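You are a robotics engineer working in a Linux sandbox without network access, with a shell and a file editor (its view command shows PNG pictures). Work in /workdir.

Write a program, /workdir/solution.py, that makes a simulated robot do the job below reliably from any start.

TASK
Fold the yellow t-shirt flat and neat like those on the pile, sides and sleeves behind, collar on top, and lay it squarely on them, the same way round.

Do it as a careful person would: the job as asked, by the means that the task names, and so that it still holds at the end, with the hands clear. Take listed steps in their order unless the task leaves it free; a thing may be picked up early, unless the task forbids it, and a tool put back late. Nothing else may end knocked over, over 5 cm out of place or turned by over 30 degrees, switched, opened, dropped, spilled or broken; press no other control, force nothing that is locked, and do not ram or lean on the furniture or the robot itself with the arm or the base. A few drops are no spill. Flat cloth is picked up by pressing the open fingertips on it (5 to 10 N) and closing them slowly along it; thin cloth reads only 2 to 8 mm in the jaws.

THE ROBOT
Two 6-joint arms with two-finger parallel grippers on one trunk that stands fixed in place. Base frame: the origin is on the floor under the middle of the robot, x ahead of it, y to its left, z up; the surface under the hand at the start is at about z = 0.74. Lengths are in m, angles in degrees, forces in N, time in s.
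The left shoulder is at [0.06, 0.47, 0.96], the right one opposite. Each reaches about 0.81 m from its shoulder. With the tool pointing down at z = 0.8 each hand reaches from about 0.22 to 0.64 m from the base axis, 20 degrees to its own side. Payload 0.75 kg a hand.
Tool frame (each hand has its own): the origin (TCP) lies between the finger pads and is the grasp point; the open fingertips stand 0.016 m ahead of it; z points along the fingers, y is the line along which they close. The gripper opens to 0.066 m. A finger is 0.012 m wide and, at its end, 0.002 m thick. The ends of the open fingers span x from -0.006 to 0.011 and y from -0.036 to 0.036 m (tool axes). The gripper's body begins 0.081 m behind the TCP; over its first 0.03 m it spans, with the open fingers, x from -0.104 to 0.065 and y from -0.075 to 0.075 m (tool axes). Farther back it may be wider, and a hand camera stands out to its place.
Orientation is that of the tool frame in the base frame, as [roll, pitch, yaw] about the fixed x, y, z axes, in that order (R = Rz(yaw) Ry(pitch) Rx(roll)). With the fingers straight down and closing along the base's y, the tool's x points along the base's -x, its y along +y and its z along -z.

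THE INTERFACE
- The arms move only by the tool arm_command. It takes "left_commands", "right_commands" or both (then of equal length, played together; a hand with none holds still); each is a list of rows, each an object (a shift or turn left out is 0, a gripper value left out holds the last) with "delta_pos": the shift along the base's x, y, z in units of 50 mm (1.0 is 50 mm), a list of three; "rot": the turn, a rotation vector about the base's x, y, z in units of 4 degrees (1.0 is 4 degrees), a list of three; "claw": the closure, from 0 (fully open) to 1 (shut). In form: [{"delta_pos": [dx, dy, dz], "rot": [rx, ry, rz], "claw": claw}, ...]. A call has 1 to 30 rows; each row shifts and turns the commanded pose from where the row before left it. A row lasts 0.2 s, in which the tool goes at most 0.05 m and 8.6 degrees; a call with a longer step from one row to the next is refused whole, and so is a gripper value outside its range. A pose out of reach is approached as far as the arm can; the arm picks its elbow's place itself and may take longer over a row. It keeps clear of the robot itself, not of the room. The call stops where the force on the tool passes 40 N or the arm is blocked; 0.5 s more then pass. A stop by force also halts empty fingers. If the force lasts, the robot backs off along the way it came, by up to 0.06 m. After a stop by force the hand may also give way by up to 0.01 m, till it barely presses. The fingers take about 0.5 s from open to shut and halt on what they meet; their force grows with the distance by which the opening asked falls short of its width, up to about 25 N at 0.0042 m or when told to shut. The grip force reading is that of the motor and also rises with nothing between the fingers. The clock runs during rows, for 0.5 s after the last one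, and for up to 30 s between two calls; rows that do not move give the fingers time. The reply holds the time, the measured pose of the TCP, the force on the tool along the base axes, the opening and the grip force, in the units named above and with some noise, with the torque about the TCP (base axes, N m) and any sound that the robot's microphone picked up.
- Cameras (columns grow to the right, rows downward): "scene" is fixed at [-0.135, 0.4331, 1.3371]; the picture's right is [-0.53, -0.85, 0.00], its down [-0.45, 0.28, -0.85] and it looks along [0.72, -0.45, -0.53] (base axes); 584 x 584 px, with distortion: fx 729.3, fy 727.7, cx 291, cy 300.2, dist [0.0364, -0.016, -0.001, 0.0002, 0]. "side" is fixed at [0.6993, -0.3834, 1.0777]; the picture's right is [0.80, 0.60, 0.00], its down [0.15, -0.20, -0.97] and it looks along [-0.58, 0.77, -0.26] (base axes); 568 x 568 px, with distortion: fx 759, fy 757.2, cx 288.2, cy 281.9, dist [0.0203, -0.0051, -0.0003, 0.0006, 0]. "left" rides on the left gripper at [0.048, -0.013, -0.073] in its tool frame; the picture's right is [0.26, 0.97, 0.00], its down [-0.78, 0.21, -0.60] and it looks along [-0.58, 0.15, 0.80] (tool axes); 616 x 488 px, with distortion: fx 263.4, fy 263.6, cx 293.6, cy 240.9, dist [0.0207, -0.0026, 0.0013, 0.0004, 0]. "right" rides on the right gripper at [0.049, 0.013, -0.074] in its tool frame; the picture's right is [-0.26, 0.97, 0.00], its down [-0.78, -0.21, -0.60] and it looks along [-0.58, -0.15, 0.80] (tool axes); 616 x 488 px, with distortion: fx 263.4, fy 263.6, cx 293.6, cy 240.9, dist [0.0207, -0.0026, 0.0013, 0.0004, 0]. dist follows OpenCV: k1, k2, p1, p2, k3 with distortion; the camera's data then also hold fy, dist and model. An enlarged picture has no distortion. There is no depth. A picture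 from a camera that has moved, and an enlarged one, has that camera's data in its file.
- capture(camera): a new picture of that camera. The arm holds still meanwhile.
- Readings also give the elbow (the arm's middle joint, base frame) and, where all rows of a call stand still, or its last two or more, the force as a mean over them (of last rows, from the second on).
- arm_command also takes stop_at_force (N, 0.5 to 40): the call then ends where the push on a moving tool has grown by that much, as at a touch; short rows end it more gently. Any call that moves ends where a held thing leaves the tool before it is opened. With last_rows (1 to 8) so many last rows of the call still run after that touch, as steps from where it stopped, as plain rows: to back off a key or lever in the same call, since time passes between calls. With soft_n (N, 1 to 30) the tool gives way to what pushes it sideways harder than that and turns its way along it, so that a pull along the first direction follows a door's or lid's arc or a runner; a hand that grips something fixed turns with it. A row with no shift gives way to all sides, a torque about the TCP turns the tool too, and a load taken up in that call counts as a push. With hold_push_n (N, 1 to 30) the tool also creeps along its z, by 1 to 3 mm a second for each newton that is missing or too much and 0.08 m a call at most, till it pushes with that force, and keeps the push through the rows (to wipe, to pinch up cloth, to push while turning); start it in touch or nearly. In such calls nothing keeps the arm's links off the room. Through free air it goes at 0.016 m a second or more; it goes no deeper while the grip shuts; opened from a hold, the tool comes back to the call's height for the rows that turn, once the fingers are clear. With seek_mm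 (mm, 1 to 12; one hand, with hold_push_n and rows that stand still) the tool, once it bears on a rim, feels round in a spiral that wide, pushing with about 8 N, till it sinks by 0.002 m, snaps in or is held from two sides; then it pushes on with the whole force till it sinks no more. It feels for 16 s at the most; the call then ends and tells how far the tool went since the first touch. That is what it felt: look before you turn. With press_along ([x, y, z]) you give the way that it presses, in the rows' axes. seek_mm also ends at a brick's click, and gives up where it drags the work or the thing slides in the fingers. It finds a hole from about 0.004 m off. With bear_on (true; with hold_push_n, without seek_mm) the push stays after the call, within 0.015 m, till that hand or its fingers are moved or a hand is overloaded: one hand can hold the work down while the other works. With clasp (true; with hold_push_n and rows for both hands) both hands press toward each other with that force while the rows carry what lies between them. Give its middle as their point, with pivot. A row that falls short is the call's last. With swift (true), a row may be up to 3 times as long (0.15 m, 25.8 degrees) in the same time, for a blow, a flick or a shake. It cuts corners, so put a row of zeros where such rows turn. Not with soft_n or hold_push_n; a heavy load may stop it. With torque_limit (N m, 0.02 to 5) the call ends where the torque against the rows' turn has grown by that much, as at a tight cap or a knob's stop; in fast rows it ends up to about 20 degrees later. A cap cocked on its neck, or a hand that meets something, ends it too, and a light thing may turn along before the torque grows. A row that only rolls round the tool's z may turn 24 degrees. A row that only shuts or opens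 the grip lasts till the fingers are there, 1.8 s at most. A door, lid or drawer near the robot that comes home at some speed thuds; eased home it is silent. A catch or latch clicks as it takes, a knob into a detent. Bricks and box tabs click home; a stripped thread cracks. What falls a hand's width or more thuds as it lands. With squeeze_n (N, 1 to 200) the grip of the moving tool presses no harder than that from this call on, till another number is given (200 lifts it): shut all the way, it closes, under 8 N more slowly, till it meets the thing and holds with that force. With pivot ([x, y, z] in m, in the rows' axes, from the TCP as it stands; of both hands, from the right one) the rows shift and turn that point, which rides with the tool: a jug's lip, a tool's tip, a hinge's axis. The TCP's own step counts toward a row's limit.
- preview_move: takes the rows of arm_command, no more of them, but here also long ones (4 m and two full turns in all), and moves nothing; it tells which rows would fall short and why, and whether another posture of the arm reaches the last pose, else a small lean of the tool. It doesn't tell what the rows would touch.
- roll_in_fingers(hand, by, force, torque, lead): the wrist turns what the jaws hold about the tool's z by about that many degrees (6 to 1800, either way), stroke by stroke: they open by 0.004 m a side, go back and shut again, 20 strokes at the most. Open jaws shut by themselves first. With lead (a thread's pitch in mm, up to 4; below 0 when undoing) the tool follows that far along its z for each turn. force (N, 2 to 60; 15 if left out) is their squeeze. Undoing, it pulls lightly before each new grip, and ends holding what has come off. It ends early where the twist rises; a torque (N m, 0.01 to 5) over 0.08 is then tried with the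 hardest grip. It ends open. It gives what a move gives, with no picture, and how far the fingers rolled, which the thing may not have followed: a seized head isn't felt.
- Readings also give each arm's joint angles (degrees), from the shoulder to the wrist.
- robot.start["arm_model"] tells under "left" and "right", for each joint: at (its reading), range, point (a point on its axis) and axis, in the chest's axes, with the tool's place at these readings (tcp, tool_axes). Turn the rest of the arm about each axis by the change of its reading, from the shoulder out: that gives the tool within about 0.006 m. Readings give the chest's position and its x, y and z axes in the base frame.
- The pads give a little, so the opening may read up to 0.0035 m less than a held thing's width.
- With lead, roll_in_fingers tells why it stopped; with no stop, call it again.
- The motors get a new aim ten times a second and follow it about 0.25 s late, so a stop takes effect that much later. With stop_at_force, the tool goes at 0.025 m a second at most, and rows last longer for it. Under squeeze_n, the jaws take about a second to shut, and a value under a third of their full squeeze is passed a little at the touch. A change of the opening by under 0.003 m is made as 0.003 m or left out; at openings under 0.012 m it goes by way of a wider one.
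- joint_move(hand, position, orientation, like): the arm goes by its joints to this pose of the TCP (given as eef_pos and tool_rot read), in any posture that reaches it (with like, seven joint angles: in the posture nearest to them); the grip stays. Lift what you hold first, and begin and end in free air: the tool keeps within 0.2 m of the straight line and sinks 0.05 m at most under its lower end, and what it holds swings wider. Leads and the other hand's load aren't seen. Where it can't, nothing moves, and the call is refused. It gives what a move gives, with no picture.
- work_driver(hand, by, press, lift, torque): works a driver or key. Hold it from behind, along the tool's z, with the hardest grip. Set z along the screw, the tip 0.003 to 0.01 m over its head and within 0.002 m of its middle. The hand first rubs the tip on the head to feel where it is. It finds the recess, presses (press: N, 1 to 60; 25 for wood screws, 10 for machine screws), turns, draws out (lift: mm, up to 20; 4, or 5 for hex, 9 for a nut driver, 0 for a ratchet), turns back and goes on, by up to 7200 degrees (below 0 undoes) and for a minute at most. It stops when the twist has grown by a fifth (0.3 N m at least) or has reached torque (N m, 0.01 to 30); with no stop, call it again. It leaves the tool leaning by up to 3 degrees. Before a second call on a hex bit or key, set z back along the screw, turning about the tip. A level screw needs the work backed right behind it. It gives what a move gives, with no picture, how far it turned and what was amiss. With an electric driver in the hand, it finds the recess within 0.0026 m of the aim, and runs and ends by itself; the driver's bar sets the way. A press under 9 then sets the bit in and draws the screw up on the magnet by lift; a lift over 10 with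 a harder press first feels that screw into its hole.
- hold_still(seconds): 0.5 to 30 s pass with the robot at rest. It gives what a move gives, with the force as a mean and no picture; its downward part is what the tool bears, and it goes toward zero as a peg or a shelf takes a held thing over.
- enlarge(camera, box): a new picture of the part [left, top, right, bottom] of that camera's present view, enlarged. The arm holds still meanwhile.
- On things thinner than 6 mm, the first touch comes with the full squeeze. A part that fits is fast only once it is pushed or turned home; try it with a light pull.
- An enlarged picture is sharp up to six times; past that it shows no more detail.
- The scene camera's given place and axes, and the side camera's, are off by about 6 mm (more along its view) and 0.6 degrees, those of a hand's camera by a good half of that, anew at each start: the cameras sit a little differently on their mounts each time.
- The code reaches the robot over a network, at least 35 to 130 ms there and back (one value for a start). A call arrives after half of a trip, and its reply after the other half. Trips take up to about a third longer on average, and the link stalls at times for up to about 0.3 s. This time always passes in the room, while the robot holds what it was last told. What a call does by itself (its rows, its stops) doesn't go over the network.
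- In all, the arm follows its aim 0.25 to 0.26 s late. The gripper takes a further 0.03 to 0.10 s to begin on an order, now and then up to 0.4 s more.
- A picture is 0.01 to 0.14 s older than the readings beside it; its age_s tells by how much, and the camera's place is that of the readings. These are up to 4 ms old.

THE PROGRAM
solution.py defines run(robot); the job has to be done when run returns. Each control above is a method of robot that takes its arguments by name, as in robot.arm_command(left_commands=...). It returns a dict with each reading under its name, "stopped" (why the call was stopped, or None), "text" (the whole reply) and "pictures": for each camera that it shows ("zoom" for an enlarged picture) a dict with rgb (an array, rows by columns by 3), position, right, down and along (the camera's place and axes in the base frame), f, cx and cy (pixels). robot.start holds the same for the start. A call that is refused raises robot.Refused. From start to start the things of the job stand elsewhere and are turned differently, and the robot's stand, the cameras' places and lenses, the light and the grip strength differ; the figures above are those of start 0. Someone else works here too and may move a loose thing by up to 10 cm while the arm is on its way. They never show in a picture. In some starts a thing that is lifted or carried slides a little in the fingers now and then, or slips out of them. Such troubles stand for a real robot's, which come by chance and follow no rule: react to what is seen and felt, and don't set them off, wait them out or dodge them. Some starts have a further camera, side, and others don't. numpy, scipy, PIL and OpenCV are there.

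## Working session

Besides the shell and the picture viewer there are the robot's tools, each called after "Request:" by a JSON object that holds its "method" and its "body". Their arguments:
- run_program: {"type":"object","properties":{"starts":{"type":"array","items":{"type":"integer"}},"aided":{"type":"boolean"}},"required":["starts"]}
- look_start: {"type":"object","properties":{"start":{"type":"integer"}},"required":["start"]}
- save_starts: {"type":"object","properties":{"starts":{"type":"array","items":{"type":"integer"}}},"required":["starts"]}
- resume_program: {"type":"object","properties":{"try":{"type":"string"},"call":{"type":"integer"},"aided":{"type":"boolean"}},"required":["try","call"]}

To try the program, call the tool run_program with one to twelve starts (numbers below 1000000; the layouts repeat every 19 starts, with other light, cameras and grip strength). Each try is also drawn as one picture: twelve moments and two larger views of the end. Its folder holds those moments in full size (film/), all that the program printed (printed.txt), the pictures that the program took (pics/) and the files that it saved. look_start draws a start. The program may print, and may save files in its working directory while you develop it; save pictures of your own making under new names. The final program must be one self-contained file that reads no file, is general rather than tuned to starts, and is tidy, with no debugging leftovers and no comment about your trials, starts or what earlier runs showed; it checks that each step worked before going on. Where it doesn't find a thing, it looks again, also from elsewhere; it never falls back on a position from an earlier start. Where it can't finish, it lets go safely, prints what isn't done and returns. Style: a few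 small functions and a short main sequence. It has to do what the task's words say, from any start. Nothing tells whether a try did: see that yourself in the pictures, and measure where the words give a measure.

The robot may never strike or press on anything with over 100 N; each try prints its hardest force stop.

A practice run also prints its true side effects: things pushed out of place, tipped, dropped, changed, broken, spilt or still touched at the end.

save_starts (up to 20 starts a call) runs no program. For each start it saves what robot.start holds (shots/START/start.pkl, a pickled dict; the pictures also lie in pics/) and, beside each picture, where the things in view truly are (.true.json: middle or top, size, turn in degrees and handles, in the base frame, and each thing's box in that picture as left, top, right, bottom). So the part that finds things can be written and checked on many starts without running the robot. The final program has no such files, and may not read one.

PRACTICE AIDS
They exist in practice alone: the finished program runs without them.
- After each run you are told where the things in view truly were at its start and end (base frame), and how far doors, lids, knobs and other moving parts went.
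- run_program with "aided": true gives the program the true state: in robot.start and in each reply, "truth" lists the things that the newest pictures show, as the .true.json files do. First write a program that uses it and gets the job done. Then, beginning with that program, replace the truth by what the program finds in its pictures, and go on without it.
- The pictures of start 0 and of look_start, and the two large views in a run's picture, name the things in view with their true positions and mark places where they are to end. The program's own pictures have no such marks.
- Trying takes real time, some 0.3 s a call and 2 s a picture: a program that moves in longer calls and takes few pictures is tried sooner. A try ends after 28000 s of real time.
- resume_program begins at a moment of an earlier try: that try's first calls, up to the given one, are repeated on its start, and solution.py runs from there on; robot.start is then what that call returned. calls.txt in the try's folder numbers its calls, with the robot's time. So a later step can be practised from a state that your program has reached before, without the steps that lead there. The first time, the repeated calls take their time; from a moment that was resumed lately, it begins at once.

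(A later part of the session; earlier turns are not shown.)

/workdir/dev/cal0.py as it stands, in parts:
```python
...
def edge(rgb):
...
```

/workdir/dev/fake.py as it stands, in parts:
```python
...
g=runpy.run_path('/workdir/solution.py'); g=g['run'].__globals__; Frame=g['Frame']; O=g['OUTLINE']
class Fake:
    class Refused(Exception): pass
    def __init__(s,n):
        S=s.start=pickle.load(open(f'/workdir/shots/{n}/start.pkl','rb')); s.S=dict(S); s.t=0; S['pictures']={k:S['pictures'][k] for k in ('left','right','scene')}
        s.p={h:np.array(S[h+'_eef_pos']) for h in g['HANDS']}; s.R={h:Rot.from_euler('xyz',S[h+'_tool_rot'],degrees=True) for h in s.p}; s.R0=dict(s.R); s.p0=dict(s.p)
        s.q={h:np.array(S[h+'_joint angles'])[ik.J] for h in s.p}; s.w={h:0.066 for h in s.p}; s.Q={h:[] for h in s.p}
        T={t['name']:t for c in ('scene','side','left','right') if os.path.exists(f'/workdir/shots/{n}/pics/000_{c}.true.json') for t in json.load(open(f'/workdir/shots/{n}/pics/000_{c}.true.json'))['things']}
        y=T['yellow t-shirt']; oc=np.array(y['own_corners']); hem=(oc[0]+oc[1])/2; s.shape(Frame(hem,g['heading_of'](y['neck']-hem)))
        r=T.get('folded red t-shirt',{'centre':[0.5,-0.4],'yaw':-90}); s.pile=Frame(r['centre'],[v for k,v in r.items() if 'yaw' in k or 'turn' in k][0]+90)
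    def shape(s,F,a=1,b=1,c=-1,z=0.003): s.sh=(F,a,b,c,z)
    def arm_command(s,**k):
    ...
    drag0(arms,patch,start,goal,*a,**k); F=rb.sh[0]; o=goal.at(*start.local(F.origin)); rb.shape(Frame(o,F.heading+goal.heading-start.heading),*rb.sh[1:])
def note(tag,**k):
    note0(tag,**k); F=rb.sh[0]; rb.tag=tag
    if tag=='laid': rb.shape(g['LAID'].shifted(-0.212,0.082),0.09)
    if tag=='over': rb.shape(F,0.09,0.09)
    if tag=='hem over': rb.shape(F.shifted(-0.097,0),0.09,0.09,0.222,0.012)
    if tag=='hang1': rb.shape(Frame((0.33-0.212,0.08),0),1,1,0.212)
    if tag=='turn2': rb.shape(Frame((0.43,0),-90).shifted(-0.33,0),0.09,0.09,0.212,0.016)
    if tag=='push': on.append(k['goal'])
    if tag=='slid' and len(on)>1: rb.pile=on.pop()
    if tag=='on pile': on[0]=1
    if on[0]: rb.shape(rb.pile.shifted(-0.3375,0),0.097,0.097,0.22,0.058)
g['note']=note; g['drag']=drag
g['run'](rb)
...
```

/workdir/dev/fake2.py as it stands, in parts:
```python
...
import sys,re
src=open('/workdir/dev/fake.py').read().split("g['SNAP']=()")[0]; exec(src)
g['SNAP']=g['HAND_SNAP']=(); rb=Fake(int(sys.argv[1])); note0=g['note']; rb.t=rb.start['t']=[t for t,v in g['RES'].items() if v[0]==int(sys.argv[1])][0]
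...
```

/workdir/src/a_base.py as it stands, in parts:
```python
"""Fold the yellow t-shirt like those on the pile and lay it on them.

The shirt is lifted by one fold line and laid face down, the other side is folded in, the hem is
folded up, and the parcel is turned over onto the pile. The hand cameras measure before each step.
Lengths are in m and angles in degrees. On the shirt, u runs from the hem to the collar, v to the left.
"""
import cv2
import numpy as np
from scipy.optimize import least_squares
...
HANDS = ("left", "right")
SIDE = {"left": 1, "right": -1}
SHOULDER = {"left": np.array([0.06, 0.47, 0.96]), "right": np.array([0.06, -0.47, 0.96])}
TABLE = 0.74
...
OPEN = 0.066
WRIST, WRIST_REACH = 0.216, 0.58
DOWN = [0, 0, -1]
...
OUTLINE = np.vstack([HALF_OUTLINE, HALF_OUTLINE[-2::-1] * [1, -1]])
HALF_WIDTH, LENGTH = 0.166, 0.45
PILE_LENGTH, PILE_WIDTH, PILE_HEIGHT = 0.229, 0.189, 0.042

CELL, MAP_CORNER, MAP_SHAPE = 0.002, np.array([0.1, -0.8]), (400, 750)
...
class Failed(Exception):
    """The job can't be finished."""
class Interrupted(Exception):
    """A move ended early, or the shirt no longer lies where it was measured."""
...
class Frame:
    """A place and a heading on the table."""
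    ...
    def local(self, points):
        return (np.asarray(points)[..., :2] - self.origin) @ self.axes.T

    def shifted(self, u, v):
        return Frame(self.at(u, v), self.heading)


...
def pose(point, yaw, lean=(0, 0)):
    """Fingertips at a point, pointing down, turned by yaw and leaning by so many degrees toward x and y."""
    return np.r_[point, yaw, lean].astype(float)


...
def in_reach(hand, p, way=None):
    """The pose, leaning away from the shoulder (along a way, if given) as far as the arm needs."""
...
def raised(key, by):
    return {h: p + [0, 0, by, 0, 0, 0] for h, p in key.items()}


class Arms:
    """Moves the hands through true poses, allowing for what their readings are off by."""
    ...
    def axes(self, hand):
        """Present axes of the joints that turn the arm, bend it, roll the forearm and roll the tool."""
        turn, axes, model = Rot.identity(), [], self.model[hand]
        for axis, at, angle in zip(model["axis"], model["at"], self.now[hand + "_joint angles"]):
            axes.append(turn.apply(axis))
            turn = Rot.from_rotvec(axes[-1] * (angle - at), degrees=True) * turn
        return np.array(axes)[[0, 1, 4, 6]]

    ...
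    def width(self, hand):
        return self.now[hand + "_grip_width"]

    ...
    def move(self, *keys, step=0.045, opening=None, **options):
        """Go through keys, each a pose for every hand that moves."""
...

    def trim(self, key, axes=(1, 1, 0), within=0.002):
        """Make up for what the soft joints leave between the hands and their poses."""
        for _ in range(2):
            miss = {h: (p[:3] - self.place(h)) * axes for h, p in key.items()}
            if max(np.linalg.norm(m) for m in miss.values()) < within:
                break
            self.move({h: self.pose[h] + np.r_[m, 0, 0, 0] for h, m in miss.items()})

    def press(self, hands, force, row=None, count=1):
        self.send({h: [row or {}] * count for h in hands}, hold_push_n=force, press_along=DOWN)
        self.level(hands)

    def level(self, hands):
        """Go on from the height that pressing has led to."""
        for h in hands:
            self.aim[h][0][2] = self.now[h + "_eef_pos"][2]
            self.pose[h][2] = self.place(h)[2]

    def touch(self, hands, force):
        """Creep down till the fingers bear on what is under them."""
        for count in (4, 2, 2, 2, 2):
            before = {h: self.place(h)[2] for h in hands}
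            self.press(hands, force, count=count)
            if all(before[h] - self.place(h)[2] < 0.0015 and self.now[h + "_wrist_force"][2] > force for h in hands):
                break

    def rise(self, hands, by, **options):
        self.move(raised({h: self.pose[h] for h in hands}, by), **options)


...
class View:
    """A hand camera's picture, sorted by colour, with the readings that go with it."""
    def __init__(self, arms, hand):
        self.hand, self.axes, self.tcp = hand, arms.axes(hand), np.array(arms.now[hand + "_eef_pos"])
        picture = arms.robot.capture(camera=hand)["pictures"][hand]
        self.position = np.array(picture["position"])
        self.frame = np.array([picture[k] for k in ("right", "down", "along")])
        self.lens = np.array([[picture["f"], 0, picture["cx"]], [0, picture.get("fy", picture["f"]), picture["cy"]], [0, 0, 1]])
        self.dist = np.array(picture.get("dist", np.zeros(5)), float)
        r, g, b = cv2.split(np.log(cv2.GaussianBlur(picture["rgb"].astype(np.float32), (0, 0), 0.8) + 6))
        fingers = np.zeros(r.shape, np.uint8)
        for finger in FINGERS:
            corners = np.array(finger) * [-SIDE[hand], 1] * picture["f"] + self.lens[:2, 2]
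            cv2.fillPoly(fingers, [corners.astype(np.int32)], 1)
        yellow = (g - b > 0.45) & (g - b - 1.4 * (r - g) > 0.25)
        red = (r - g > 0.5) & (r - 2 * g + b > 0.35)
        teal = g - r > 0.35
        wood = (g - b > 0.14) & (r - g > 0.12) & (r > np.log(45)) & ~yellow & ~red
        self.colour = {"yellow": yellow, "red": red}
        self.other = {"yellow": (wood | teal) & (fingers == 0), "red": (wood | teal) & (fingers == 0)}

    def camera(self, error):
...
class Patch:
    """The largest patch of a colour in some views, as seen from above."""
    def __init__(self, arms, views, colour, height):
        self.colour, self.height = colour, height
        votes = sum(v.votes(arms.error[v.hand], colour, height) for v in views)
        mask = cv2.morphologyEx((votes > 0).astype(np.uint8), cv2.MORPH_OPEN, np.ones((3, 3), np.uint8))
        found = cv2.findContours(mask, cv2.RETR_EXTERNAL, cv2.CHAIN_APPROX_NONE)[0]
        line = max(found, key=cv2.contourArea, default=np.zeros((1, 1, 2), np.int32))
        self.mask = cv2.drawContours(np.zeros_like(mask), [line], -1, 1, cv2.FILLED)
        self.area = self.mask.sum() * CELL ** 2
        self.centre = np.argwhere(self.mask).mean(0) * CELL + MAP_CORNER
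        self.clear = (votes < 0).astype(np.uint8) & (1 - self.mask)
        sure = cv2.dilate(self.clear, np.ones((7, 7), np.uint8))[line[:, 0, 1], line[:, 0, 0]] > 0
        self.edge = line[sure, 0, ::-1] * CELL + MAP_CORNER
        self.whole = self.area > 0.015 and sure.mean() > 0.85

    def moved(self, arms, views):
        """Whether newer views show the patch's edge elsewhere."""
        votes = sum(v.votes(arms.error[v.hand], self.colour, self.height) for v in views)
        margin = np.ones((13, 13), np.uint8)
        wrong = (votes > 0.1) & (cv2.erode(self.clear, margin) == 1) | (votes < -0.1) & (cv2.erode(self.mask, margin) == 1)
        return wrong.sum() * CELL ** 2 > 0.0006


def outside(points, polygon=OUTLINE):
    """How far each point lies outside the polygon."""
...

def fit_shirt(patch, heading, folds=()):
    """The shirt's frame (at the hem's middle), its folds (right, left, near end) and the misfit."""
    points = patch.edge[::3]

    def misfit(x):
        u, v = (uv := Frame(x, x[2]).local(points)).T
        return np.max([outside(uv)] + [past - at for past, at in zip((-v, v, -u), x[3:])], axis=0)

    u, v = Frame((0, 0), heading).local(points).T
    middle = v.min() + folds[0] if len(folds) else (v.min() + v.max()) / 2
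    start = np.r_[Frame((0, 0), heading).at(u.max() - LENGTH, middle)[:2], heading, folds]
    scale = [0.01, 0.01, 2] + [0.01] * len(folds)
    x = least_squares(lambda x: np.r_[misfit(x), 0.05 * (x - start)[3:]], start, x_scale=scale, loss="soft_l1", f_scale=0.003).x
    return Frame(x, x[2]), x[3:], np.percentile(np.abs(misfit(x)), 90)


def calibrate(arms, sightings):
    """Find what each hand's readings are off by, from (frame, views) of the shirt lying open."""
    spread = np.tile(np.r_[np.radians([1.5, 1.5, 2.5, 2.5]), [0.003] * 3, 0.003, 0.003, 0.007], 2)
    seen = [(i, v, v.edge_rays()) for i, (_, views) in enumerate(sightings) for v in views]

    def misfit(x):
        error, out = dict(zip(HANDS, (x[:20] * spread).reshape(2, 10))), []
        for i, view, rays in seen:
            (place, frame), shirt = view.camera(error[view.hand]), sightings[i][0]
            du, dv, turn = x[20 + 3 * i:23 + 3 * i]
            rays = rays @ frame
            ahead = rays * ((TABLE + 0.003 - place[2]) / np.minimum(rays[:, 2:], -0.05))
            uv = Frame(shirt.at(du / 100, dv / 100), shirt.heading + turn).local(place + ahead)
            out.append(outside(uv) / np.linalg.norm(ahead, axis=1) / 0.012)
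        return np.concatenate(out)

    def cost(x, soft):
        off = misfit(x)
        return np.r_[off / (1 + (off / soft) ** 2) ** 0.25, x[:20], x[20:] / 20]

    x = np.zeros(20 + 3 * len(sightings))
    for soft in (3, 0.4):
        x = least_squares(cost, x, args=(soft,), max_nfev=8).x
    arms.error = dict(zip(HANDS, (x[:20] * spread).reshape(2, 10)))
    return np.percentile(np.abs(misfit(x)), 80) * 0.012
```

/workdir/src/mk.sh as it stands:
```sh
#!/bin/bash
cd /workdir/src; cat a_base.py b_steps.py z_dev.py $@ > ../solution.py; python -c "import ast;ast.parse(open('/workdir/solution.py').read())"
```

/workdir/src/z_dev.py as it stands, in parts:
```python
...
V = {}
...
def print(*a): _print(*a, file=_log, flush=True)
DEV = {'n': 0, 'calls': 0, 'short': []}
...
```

```bash
cd /workdir; cp src/a_base.py src/a_s1.py; python - <<'E'
s=open('src/a_base.py').read()
a=s.index('"""Fold the yellow'); b=s.index('import cv2')
s='''"""Fold the yellow t-shirt like those on the pile and lay it on them.

Both hands lift the shirt across its middle and lay it down with the hem behind. They then lift it along
its right fold line and lay it on the pile in a zigzag, which puts both sides and sleeves behind. The left
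hand doesn't reach the pile, so the pile is slid toward the middle for this and slid back afterwards.
Lengths are in m and angles in degrees. On the shirt, u runs from the hem to the collar, v to the left.
"""
'''+s[b:]
s=s.replace('''HALF_WIDTH, LENGTH = 0.166, 0.45
''','''LENGTH = 0.45
''')
s=s.replace('''    def shifted(self, u, v):
        return Frame(self.at(u, v), self.heading)
''','''    def shifted(self, u, v, turn=0):
        return Frame(self.at(u, v), self.heading + turn)
''')
s=s.replace('''    def trim(self, key,''','''    def follow(self, *keys, axes=(1, 1, 1), **options):
        """Go through keys, making up for how far the soft joints now are off their aim."""
        lag = {h: np.r_[np.clip(self.pose[h][:3] - self.place(h), -0.015, 0.015) * axes, 0, 0, 0] for h in keys[0]}
        self.move(*[{h: p + lag[h] for h, p in key.items()} for key in keys], **options)

    def trim(self, key,''')
s=s.replace('''        self.colour = {"yellow": yellow, "red": red}
        self.other = {"yellow": (wood | teal) & (fingers == 0), "red": (wood | teal) & (fingers == 0)}
''','''        self.colour = {"yellow": yellow, "red": red, "folded": yellow}
        self.other = {k: (wood | teal | more) & (fingers == 0) for k, more in (("yellow", False), ("red", False), ("folded", red))}
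''')
s=s.replace('''        self.mask = cv2.drawContours(np.zeros_like(mask), [line], -1, 1, cv2.FILLED)
        self.area = self.mask.sum() * CELL ** 2
        self.centre = np.argwhere(self.mask).mean(0) * CELL + MAP_CORNER
        self.clear = (votes < 0).astype(np.uint8) & (1 - self.mask)
''','''        filled = cv2.drawContours(np.zeros_like(mask), [line], -1, 1, cv2.FILLED)
        self.area = filled.sum() * CELL ** 2
        self.centre = np.argwhere(filled).mean(0) * CELL + MAP_CORNER
        self.mask, self.clear = mask & filled, (votes < 0).astype(np.uint8) & (1 - filled)
''')
a=s.index('def fit_shirt'); b=s.index('def calibrate')
s=s[:a]+'''def fit_shirt(patch, headings, halved=False):
    """The shirt's frame (at the hem's middle, were it open), with the u of its near end and its misfit."""
    points = patch.edge[::3]

    def misfit(x):
        uv = Frame(x, x[2]).local(points)
        return np.maximum(outside(uv), x[3] - uv[:, 0]) if halved else outside(uv)

    def fit(heading):
        guess = Frame(patch.centre, heading)
        x = np.r_[guess.at(guess.local(points)[:, 0].max() - LENGTH, 0)[:2], heading, halved * LENGTH / 2]
        for soft in (0.01, 0.003):
            x = (found := least_squares(misfit, x, x_scale=[0.01, 0.01, 2, 0.01], loss="cauchy", f_scale=soft, max_nfev=40)).x
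        return found

    x = min(map(fit, headings), key=lambda found: found.cost).x
    shirt = Frame(x, x[2])
    shirt.end, shirt.misfit = x[3], np.percentile(np.abs(misfit(x)), 80)
    return shirt


'''+s[b:]
open('src/a_base.py','w').write(s)
E
cat > src/b_steps.py <<'E'


def fit_box(patch, heading):
    """The frame (at its middle), length and width of the rectangle that fits a patch."""
    points = patch.edge[::2]

    def misfit(x):
        return (np.abs(Frame(x, x[2]).local(points)) - x[3:] / 2).max(1)

    turn = min(range(-45, 45, 2), key=lambda t: np.ptp(Frame((0, 0), heading + t).local(points), axis=0).prod())
    start = np.r_[patch.centre, heading + turn, np.ptp(Frame((0, 0), heading + turn).local(points), axis=0)]
    x = least_squares(misfit, start, x_scale=[0.01, 0.01, 2, 0.01, 0.01], loss="soft_l1", f_scale=0.002).x
    box = Frame(x, x[2])
    box.length, box.width = x[3:]
    return box


# ---------------------------------------------------------------- looking

SHIRT_LANES = {"left": 0.2, "right": -0.1}


def look(arms, key):
    arms.move(key, key, opening=OPEN)
    return [View(arms, h) for h in key]


def scan(arms, lanes):
    """Pictures from three stops along a lane (its y) for each hand named."""
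    stops = [(0.33, -12), (0.40, -3), (0.47, 6)]
    if np.mean([arms.pose[h][0] for h in lanes]) > 0.4:
        stops.reverse()
    return [view for x, lean in stops
            for view in look(arms, {h: pose((x, y, 1.095), -20 * SIDE[h], (lean, 0)) for h, y in lanes.items()})]


def find(arms, colour, height, lanes=SHIRT_LANES):
    """The patch of a colour and the views of it; looks from other lanes where it isn't seen whole."""
    views = []
    for shift in (0, -0.08, 0.08):
        views += scan(arms, {h: y + shift for h, y in lanes.items()})
        patch = Patch(arms, views, colour, height)
        if patch.whole:
            return patch, views
    raise Failed("the %s t-shirt isn't in full view" % colour)


def find_open_shirt(arms):
    """Measure the shirt as it lies open, and with it the hands' own errors."""
    patch, views = find(arms, "yellow", 0.003)
    views += look(arms, {h: pose((0.42, 0.07 + 0.23 * SIDE[h], 1.07), -80 * SIDE[h], (2, -10 * SIDE[h])) for h in HANDS})
    shirt = fit_shirt(patch, range(-60, 61, 30))
    error = calibrate(arms, [(shirt, views)])
    patch = Patch(arms, views, "yellow", 0.003)
    shirt = fit_shirt(patch, [shirt.heading])
    note("open", shirt=shirt, misfit=shirt.misfit, error=error, patch=patch)
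    return shirt, patch


def find_halved_shirt(arms, heading):
    patch, _ = find(arms, "yellow", 0.005)
    shirt = fit_shirt(patch, [heading - 15, heading, heading + 15], halved=True)
    note("half", shirt=shirt, fold=shirt.end, misfit=shirt.misfit, patch=patch)
    return shirt, patch


def find_box(arms, colour, near):
    """The rectangle that the pile's top shirt fills, and its patch."""
    patch, _ = find(arms, colour, TOP[colour], {"right": min(near.origin[1], -0.1)})
    box = fit_box(patch, near.heading)
    note("pile" if colour == "red" else "result", shirt=box, length=box.length, width=box.width, patch=patch)
    return box, patch


TOP = {"red": PILE_HEIGHT - 0.006, "folded": PILE_HEIGHT + 0.014}


# ---------------------------------------------------------------- handling

def approach(arms, key, patch, opening):
    """Bring the fingertips just over their places, if the patch still lies where it was seen."""
    if patch.moved(arms, look(arms, raised(key, 0.08))):
        raise Interrupted("the %s t-shirt has been moved" % patch.colour)
    arms.follow(raised(key, 0.012), axes=(0, 0, 0.5), step=0.025, opening=opening)
    arms.trim(key)


def pinch(arms, key, patch, opening, force):
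    approach(arms, key, patch, opening)
    arms.touch(key, force)
    arms.press(key, force, {"claw": 1})
    note("pinch", widths=[arms.width(h) for h in key], miss=[arms.place(h) - key[h][:3] for h in key])
    if min(arms.width(h) for h in key) < 0.0012:
        raise Interrupted("the fingers missed the cloth")


def let_go(arms, hands, opening, away):
    """Open a little, then draw the fingers out up and away."""
    start = {h: arms.pose[h] for h in hands}
    arms.move({h: p + np.r_[0.2 * away, 0, 0, 0, 0] for h, p in start.items()}, step=0.0015, opening=opening)
    arms.move({h: p + np.r_[away, 0.04, 0, 0, 0] for h, p in start.items()},
              {h: p + np.r_[away, 0.1, 0, 0, 0] for h, p in start.items()}, step=0.025)


def drag(arms, patch, start, goal, handles, yaws, opening):
    """Turn and shift the cloth from one frame to another under both hands, which keep it taut."""
    shift, turn = goal.origin - start.origin, goal.heading - start.heading

    def key(part, heights):
        frame, taut = Frame(start.origin + part * shift, start.heading + part * turn), 1 + 0.013 * min(1, 4 * part)
        return {h: pose(frame.at(*taut * np.array(handles[h]), heights[h]), frame.heading + yaws[h]) for h in HANDS}

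    approach(arms, key(0, dict.fromkeys(HANDS, patch.height)), patch, opening)
    arms.touch(HANDS, 3)
    parts = np.linspace(0, 1, int(max(abs(turn) / 4, np.linalg.norm(shift) / 0.02)) + 2)[1:]
    arms.move(*[key(part, {h: arms.pose[h][2] - TABLE for h in HANDS}) for part in parts], hold_push_n=3, press_along=DOWN)
    note("slid", z=[arms.place(h)[2] for h in HANDS], f=[arms.now[h + "_wrist_force"] for h in HANDS])
    arms.level(HANDS)
    arms.rise(HANDS, 0.1)


def pat(arms, spots, yaws):
    """Press the cloth flat with the fingertips, each hand at its spots."""
    keys = [{h: pose(point + [0, 0, up], yaws[h]) for h, point in zip(spots, points)}
            for points in zip(*spots.values()) for up in (0.05, 0.01, 0, 0, 0.04, 0.07)]
    arms.move(keys[0], opening=OPEN)
    arms.move(*keys[1:])


# ---------------------------------------------------------------- sliding the pile

def push_spot(ahead, far, aside, turn):
    """Where a push has to bear, as u + iv, for the pile to go so far ahead and aside and to turn (radians)."""
    half = np.where(np.real(ahead) != 0, PILE_LENGTH, PILE_WIDTH) / 2
    return ahead * (-half - 1j * (half * aside + 0.009 * turn) / (far + 1e-9))


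def plan_push(pile, goal, bare):
    """The first of up to three pushes along arcs that best bring the pile to a goal; None if it lies well."""
    rng, count = np.random.default_rng(0), 100000
    place, heading, end, end_heading = complex(*pile.origin), np.radians(pile.heading), complex(*goal.origin), np.radians(goal.heading)
    cost, pushes = 0, []

    def miss():
        return (abs(place - end) / (0.016 if bare else 0.012)) ** 2 + ((heading - end_heading) / 0.14) ** 2

    as_it_lies = miss()
    for used in (0.3, 0.8, 1):
        ahead = rng.choice([1j, -1j, 1, -1], count, p=[0.4, 0.4, 0.1, 0.1])
        bend = np.where(ahead.real == 0, 4.5, 2.5)
        far = rng.uniform(0, 0.3, count) * (rng.random(count) < used)
        turn, aside = far * bend * rng.uniform(-1, 1, count), far * rng.uniform(-1, 1, count)
        if used == 1:
            way = (end - place) / ahead / np.exp(0.5j * (heading + end_heading))
            far, turn, aside = np.maximum(way.real, 0), end_heading - heading, way.imag
        turn, aside = np.clip(turn, -bend * far, bend * far), np.clip(aside, -0.13 * far, 0.13 * far)
        spot, start = push_spot(ahead, far, aside, turn), (place, heading)
        place, heading = place + (far + 1j * aside) * ahead * np.exp(1j * (heading + turn / 2)), heading + turn
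        wrists = np.array([at + (spot - back * ahead) * np.exp(1j * angle) for (at, angle), back in ((start, 0.13), ((place, heading), 0.1))])
        left, right = (abs(wrists - complex(*SHOULDER[h][:2])).max(0) < WRIST_REACH + slack for h, slack in zip(HANDS, (0.025, 0.16 * bare)))
        free = (wrists.real.min(0) > 0.19 + 0.07 * abs(ahead.imag)) & (place.real > 0.31) & (abs(place.imag + 0.34) < 0.26) & (abs(heading) < 0.8)
        cost = cost + (far > 0) * (2 + 3 * far + abs(turn) + 1.5 * abs(ahead.real) + 100 * ~(free & (left | right)))
        pushes.append((np.where(right, "right", "left"), ahead, far, aside, turn))
    best = np.argmin(cost + miss())
    note("plan", cost=[(cost + miss())[best], as_it_lies], arcs=[[p[1][best].real, p[1][best].imag, p[2][best], np.degrees(p[4][best])] for p in pushes if p[2][best]])
    if (cost + miss())[best] < as_it_lies - 0.01:
        return next([value[best] for value in one] for one in pushes if one[2][best] > 0)
    return None


def push(arms, patch, pile, hand, ahead, far, aside, turn):
    """Push the pile along an arc by the foot of one edge, with the open fingers; returns where it should be."""
    spot, count = push_spot(ahead, far, aside, turn), int(far / 0.018) + 1
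    step = (far + 1j * aside) * ahead / count / np.sinc(turn / 2 / np.pi) * np.exp(0.5j * turn / count)
    frames = [pile]
    for _ in range(count):
        frames.append(frames[-1].shifted(step.real, step.imag, np.degrees(turn) / count))

    def key(frame, gap):
        at, yaw = spot - gap * ahead, frame.heading + 90 * ahead.imag
        way = np.array([ahead.real, ahead.imag]) @ frame.axes
        return {hand: in_reach(hand, pose(frame.at(at.real, at.imag, 0.008), yaw, V["lean"] * way), way)}

    note("push", hand=SIDE[hand], ahead=[ahead.real, ahead.imag], far=far, aside=aside, turn=np.degrees(turn), goal=frames[-1])
    approach(arms, key(pile, 0.03), patch, OPEN)
    keys = [key(pile, 0.015)] + [key(frame, 0.004) for frame in frames]
    for i in range(0, len(keys), 4):
        arms.follow(*keys[i:i + 4], axes=(0, 0, 1))
        DEV.setdefault("glide", []).append([1000 * (arms.place(hand)[2] - TABLE), np.linalg.norm(arms.now[hand + "_wrist_force"])])
    note("pushed", glide=np.round(DEV.pop("glide")), miss=arms.place(hand) - keys[-1][hand][:3], lean=np.linalg.norm(arms.pose[hand][4:]))
    arms.follow(key(frames[-1], 0.035), raised(key(frames[-1], 0.04), 0.12), axes=(0, 0, 1))
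    return frames[-1]


def move_pile(arms, pile, patch, goal, offset=(0, 0, 0)):
    """Push the pile till it lies at a goal; offset tells where it lies under its top shirt."""
    for _ in range(6):
        plan = plan_push(pile, goal, patch.colour == "red")
        if plan is None:
            break
        if plan[0] == "left":
            arms.move({"right": REST["right"]})
        try:
            pile = push(arms, patch, pile, *plan)
        except Interrupted as why:
            print("A push ended early:", why)
            arms.rise([plan[0]], 0.1)
        if plan[0] == "left":
            arms.move({"left": REST["left"]})
        box, patch = find_box(arms, patch.colour, pile)
        pile = box.shifted(*offset)
    return pile


# ---------------------------------------------------------------- the steps

REST = {"left": pose((0.36, 0.3, 1.05), -20), "right": pose((0.36, -0.4, 1.05), 20)}
MIDDLE, FOLD = 0.224, 0.092         # the u of the fold across and the v of the side folds
HALVED = Frame((0.33, 0.1), 0)      # the middle of the fold across, once it is made
TURNED = Frame((0.45, 0.16), -85)   # the middle of the halved shirt, when its right fold line is picked up


def fold_in_half(arms):
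    """Lift the shirt across its middle and lay it down toward the robot, with the hem behind."""
    shirt, patch = find_open_shirt(arms)

    def key(frame, u, height, tip=0, half=0.152):
        return {h: in_reach(h, pose(frame.at(u, SIDE[h] * half, height), frame.heading - 90 * SIDE[h],
                                    np.array([tip, -8 * SIDE[h]]) @ frame.axes), frame.axes[0]) for h in HANDS}

    pinch(arms, key(shirt, MIDDLE, 0.003, half=0.15), patch, 0.045, 6)
    arms.move(key(shirt, MIDDLE + 0.03, 0.13), key(HALVED, 0.24, 0.27), step=0.04)
    note("hang1", widths=[arms.width(h) for h in HANDS], z=[arms.place(h)[2] for h in HANDS])
    arms.move(*[key(HALVED, u, height, 10) for u, height in ((0.22, 0.205), (0.13, 0.155), (0.03, 0.05), (0, 0.012))], step=0.03)
    let_go(arms, HANDS, 0.025, -0.012 * HALVED.axes[0])


def turn_shirt(arms):
    """Slide the halved shirt round till both hands reach its right fold line and the pile has room."""
    shirt, patch = find_halved_shirt(arms, HALVED.heading)
    if V["crease"]:
        pat(arms, {h: [shirt.at(shirt.end + 0.012, SIDE[h] * v, 0) for v in (0.125, 0.105, 0.085)] for h in HANDS}, dict.fromkeys(HANDS, shirt.heading))
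        shirt, patch = find_halved_shirt(arms, HALVED.heading)
    drag(arms, patch, shirt.shifted(0.33, 0), TURNED, {"left": (-0.06, 0.11), "right": (0.04, -0.11)}, {"left": 20, "right": 20}, 0.03)


def fold_onto_pile(arms, pile):
    """Lift the shirt by its right fold line, lay its left side on the pile and bring the rest back over it."""
    shirt, patch = find_halved_shirt(arms, TURNED.heading)
    ends = {"left": shirt.end + 0.02, "right": 0.39}
    top = pile.shifted(-shirt.end - PILE_LENGTH / 2 + 0.004, 0)

    def key(frame, v, height, tip=0, skew=0, taut=0.002, way=None):
        return {h: in_reach(h, pose(frame.at(u - SIDE[h] * taut, v + skew * (h == "left"), height), frame.heading,
                                    np.array([V["inward"][h], tip]) @ frame.axes), way) for h, u in ends.items()}

    pinch(arms, key(shirt, -FOLD, 0.005, taut=0, way=shirt.axes[0]), patch, V["bite"], 8)
    middle = Frame((shirt.at(0.3, 0) + top.at(0.3, 0)) / 2, (shirt.heading + top.heading) / 2).shifted(-0.3, 0)
    a, b, up = V["shift"], V["skew"], PILE_HEIGHT
    arms.move(key(shirt, -FOLD + 0.03, 0.15), key(shirt, -0.04, 0.25), key(middle, 0, 0.385), key(top, a - 0.075, up + 0.35, 0, b), step=0.04)
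    note("hang2", widths=[arms.width(h) for h in HANDS], miss=[arms.place(h) - arms.pose[h][:3] for h in HANDS], lean=[np.linalg.norm(arms.pose[h][4:]) for h in HANDS])
    arms.move(key(top, a - 0.07, up + 0.33, 0, b), key(top, a + 0.02, up + 0.245, 0, b), key(top, a + 0.095, up + 0.178, 0, b), step=0.03)
    note("turn2", widths=[arms.width(h) for h in HANDS], miss=[arms.place(h) - arms.pose[h][:3] for h in HANDS], lean=[np.linalg.norm(arms.pose[h][4:]) for h in HANDS])
    arms.move(key(top, 0.06, up + 0.135, 10), key(top, -0.045, up + 0.055, 15), step=0.03)
    arms.follow(key(top, -0.078, up + 0.02, 15), axes=(0.7, 0.7, 0.7), step=0.02)
    note("on pile", widths=[arms.width(h) for h in HANDS], miss=[arms.place(h) - key(top, -0.078, up + 0.02)[h][:3] for h in HANDS], lean=[arms.pose[h][4:] @ top.axes.T for h in HANDS])
    let_go(arms, HANDS, 0.03, -0.015 * top.axes[1])
    arms.move({"left": REST["left"]})


def run(robot):
    arms = Arms(robot)
    fold_in_half(arms)
    turn_shirt(arms)
    arms.move(REST)
    home, patch = find_box(arms, "red", Frame((0.45, -0.42), 0))
    pile = move_pile(arms, home, patch, Frame((np.clip(home.origin[0] - 0.04, 0.38, 0.44), V["y"]), -20))
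    fold_onto_pile(arms, pile)
    box, patch = find_box(arms, "folded", pile)
    if V["pat"]:
        pat(arms, {"right": [box.at(0.016 - box.length / 2, v, PILE_HEIGHT + 0.004) for v in (0.048, 0.02, -0.015, -0.048)]}, {"right": box.heading})
        box, patch = find_box(arms, "folded", pile)
    note("offset", at=pile.local(box.origin), turn=box.heading - pile.heading)
    move_pile(arms, pile, patch, home, (*box.local(pile.origin), pile.heading - box.heading))
    arms.move(REST)
E
cat > src/v1.py <<'E'
def variants(n):
    S=[2,7,8,11,13,15,18,0,4,5,10,17]; i=S.index(n) if n in S else 0
    return dict(lean=[24,30][i//2%2],crease=i%3==0,pat=i%3==1,bite=0.05,shift=[0.025,0.04][i%2],skew=[0.0,0.015][i//4%2 or i//8*(i%2)],y=-0.12,
        inward=[{'left':20,'right':0},{'left':14,'right':-6}][i//6])
SNAP=('hang2','turn2','on pile')
E
python - <<'E'
s=open('/workdir/dev/fake.py').read()
a=s.index("def note(tag,**k):"); b=s.index("g['note']=note")
s=s[:a]+'''def note(tag,**k):
    note0(tag,**k); F=rb.sh[0]; rb.tag=tag
    if tag=='hang1': rb.shape(g['HALVED'].shifted(-0.224,0),1,1,0.224)
    if tag=='push': on.append(k['goal'])
    if tag=='pushed': rb.pile=on.pop()
    if tag=='on pile': on[0]=1
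    if on[0]: rb.shape(rb.pile.shifted(-0.3375,0),0.097,0.097,0.22,0.058)
'''+s[b:]
open('/workdir/dev/fake.py','w').write(s)
E
src/mk.sh v1.py; cd dev; time SING=1 python fake.py 18 2>&1 | cut -c1-150 | head -30; cut -c1-200 /tmp/fk/log.txt
```

```text
left [ 21.  -3.  45. -33.  16. -87.] [ 76.  65. 133.  35. 112.  74.] t 155
right [ -19.  -10.   45.  -29.   20. -130.] [ 64.  61. 131.  83. 115. 141.] t 155
V {'lean': 30, 'crease': True, 'pat': False, 'bite': 0.05, 'shift': 0.025, 'skew': 0.015, 'y': -0.12, 'inward': {'left': 14, 'right': -6}}
#12 t7 open: shirt=(0.237 0.084 3.5) misfit=0.0015 error=0.0014
   ERR [[0.0029,-0.0003,0.0007,0.001,-0.0002,-0.0007,-0.0006,0.0,-0.0002,0.0009],[-0.0024,0.0026,-0.0,-0.0016,0.0002,0.0007,-0.0005,0.0,-0.0001,-0.0001]]
#18 t12 pinch: widths=[0.0045,0.0045] miss=[[0.0,0.0,0.012],[-0.0,0.0,0.012]]
#19 t15 hang1: widths=[0.0045,0.0045] z=[1.01,1.01]
#31 t26 half: shirt=(0.105 0.100 -0.2) fold=0.2257 misfit=0.0012
#42 t37 half: shirt=(0.105 0.100 -0.2) fold=0.2258 misfit=0.0012
#48 t47 slid: z=[0.757,0.757] f=[[0.0,0.0,9.0],[0.0,0.0,9.0]]
#56 t55 pile: shirt=(0.494 -0.399 -0.1) length=0.2156 width=0.1863
   PILE []
#56 t55 plan: cost=[5.7435,322.0165] arcs=[[0.0,1.0,0.1569,14.5225],[0.0,1.0,0.1253,-32.3014]]
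#56 t55 push: hand=-1.0 ahead=[0.0,1.0] far=0.1569 aside=0.0204 turn=14.5225 goal=(0.454 -0.246 14.4)
#62 t63 pushed: glide=[[8.0,9.0],[8.0,9.0],[8.0,9.0]] miss=[-0.0,-0.0,0.0] lean=30.0
#69 t70 pile: shirt=(0.448 -0.247 14.4) length=0.216 width=0.1872
   PILE []
#69 t70 plan: cost=[3.0058,82.0693] arcs=[[0.0,1.0,0.1269,-32.7272]]
#69 t70 push: hand=-1.0 ahead=[0.0,1.0] far=0.1269 aside=0.0142 turn=-32.7272 goal=(0.438 -0.120 -18.4)
#75 t79 pushed: glide=[[8.0,9.0],[8.0,9.0],[8.0,9.0]] miss=[0.0,-0.0,0.0] lean=30.0
#82 t86 pile: shirt=(0.433 -0.119 -18.4) length=0.2164 width=0.187
   PILE []
#82 t86 plan: cost=[0.2654,0.2654] arcs=[]
#91 t90 half: shirt=(0.421 0.487 -84.9) fold=0.2262 misfit=0.0012
#97 t97 pinch: widths=[0.0045,0.0045] miss=[[0.0,0.0,0.012],[-0.0,0.0,0.012]]
#98 t102 hang2: widths=[0.0045,0.0045] miss=[[-0.0,-0.0,-0.0],[-0.0,0.0,-0.0]] lean=[50.6191,17.1119]
#99 t104 turn2: widths=[0.0045,0.0045] miss=[[0.0,0.0,0.0],[0.0,-0.0,-0.0]] lean=[14.0,27.7381]
#101 t108 on pile: widths=[0.0045,0.0045] miss=[[0.0,0.0,0.0],[0.0,-0.0,-0.0]] lean=[[36.1757,-10.7728],[-6.0,15.0]]
#110 t119 result: shirt=(0.431 -0.117 -18.5) length=0.2176 width=0.1926
   PILE []
#110 t119 offset: at=[-0.0022,0.0005] turn=-0.1221
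#110 t119 plan: cost=[7.0753,577.9939] arcs=[[-0.0,-1.0,0.1184,30.059],[-0.0,-1.0,0.166,-11.7537]]
#111 t121 push: hand=1.0 ahead=[-0.0,-1.0] far=0.1184 aside=0.0154 turn=30.059 goal=(0.441 -0.238 11.7)
#117 t129 pushed: glide=[[8.0,9.0],[8.0,9.0],[8.0,9.0]] miss=[-0.0,-0.0,-0.0] lean=34.0
#125 t137 result: shirt=(0.433 -0.239 11.7) length=0.2173 width=0.1927
   PILE []
#125 t137 plan: cost=[4.085,204.0601] arcs=[[-0.0,-1.0,0.1669,-4.5979]]
#125 t137 push: hand=-1.0 ahead=[-0.0,-1.0] far=0.1669 aside=0.0217 turn=-4.5979 goal=(0.484 -0.400 7.2)
#131 t146 pushed: glide=[[8.0,9.0],[8.0,9.0],[8.0,9.0]] miss=[-0.0,0.0,-0.0] lean=30.0
#138 t154 result: shirt=(0.476 -0.401 7.1) length=0.2171 width=0.1928
   PILE []
#138 t154 plan: cost=[2.6307,2.6307] arcs=[]
wall 6
real	0m6.994s
user	0m6.557s
sys	0m0.822s
```

```bash
cd /workdir/dev; python - <<'E'
s=open('fake.py').read()
H=open('plan.py').read().split('\n')[1]
s=s.replace("class Fake:",H+"\nclass Fake:")
a=s.index("        r=T.get('folded red"); b=s.index("    def shape")
s=s[:a]+"        s.pile=Frame(H[n%19][:2],H[n%19][2])\n"+s[b:]
s+="print('home miss',np.round(rb.pile.origin-H[int(sys.argv[1])%19][:2],3),round(rb.pile.heading-H[int(sys.argv[1])%19][2]))\n"
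open('fake.py','w').write(s)
E
for n in 0 1 2 3 4 5 6 7 8 9 10 11 12 13 14 15 16 17 18; do SING=1 python fake.py $n > /tmp/o.txt 2>&1; echo $n $(grep -c IK /tmp/o.txt) $(grep -c SING /tmp/o.txt) $(grep -E "EXC|home" /tmp/o.txt) $(grep -E " push:| on pile" /tmp/fk/log.txt | sed -E 's/.*on pile.*/|/; s/.*hand=(-?1).0 ahead=\[(-?[01]).0,(-?[01]).0\] far=(....).*turn=(-?[0-9]+).*/h\1(\2,\3)\4\/\5/; s/h-1/R/; s/h1/L/; s/-0,/0,/; s/,-0/,0/'); done
```

```text
0 0 0 home miss [-0.01 0.001] 0 R(0,1)0.10/25 R(0,1)0.15/-39 | L(0,-1)0.11/29 R(0,-1)0.19/-2 R(0,1)0.05/-13
1 0 0 home miss [-0.009 -0.003] 2 R(0,1)0.23/13 R(0,1)0.11/-28 | L(0,-1)0.12/30 R(0,-1)0.22/-13
2 0 0 home miss [-0.005 0.001] 0 R(0,1)0.44/-26 | L(0,-1)0.13/15 R(0,-1)0.30/10
3 0 2 home miss [-0.008 0.003] 2 R(0,1)0.22/32 R(0,1)0.12/-33 | L(0,-1)0.13/35 R(0,-1)0.21/-31
4 0 0 home miss [-0.005 -0.002] 0 R(0,1)0.23/-39 | L(0,-1)0.11/28 R(0,-1)0.13/11
5 0 0 home miss [-0.008 0.002] 2 R(0,1)0.27/-0 R(0,1)0.11/-29 | L(0,-1)0.11/28 R(0,-1)0.28/1
6 0 0 home miss [-0.011 0.001] 6 R(0,1)0.22/33 R(0,1)0.13/-35 | L(0,-1)0.13/33 R(0,-1)0.23/-25
7 0 1 home miss [-0.006 -0. ] 0 R(0,1)0.20/-24 | L(0,-1)0.13/14 R(0,-1)0.06/10
8 0 0 home miss [-0.005 -0.002] 0 R(0,1)0.25/-51 | L(0,-1)0.07/19 R(0,-1)0.19/32
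9 0 1 home miss [-0.008 0.001] 1 R(0,1)0.27/-7 R(0,1)0.08/-18 | L(0,-1)0.08/19 R(0,-1)0.28/8
10 0 0 home miss [-0.006 0. ] 0 R(0,1)0.28/-23 | L(0,-1)0.10/8 R(0,-1)0.17/15
11 0 0 home miss [-0.006 -0.001] 0 R(0,1)0.18/-32 | L(0,-1)0.12/32 R(0,-1)0.06/0
12 0 0 home miss [-0.005 -0.001] 0 R(0,1)0.35/-43 | L(0,-1)0.11/30 R(0,-1)0.23/13
13 0 2 home miss [-0.008 -0.001] 2 R(0,1)0.21/19 R(0,1)0.11/-30 | L(0,-1)0.13/33 R(0,-1)0.20/-20
14 0 2 home miss [-0.014 0.001] 8 R(0,1)0.17/42 R(0,1)0.14/-37 | L(0,-1)0.13/35 R(0,-1)0.18/-32
15 0 0 home miss [-0.01 0.006] 4 R(0,1)0.27/18 R(0,1)0.11/-30 | L(0,-1)0.12/30 R(0,-1)0.26/-14
16 0 0 home miss [-0.005 -0. ] 0 R(0,1)0.36/-31 | L(0,-1)0.12/30 R(0,-1)0.25/0
17 0 0 home miss [-0.01 -0.002] 0 R(0,1)0.27/-25 | L(0,-1)0.11/20 R(0,-1)0.17/4
18 0 0 home miss [-0.008 0.004] -3 R(-1,0)0.17/3 R(0,1)0.14/0 | L(0,-1)0.10/16 R(0,-1)0.19/26 R(0,-1)0.12/-31 R(0,1)0.20/-18
```

```bash
cd /workdir; src/mk.sh v1.py; ls runs | tail -2; wc -l solution.py
```

```text
027_start7
027_start8
711 solution.py
```

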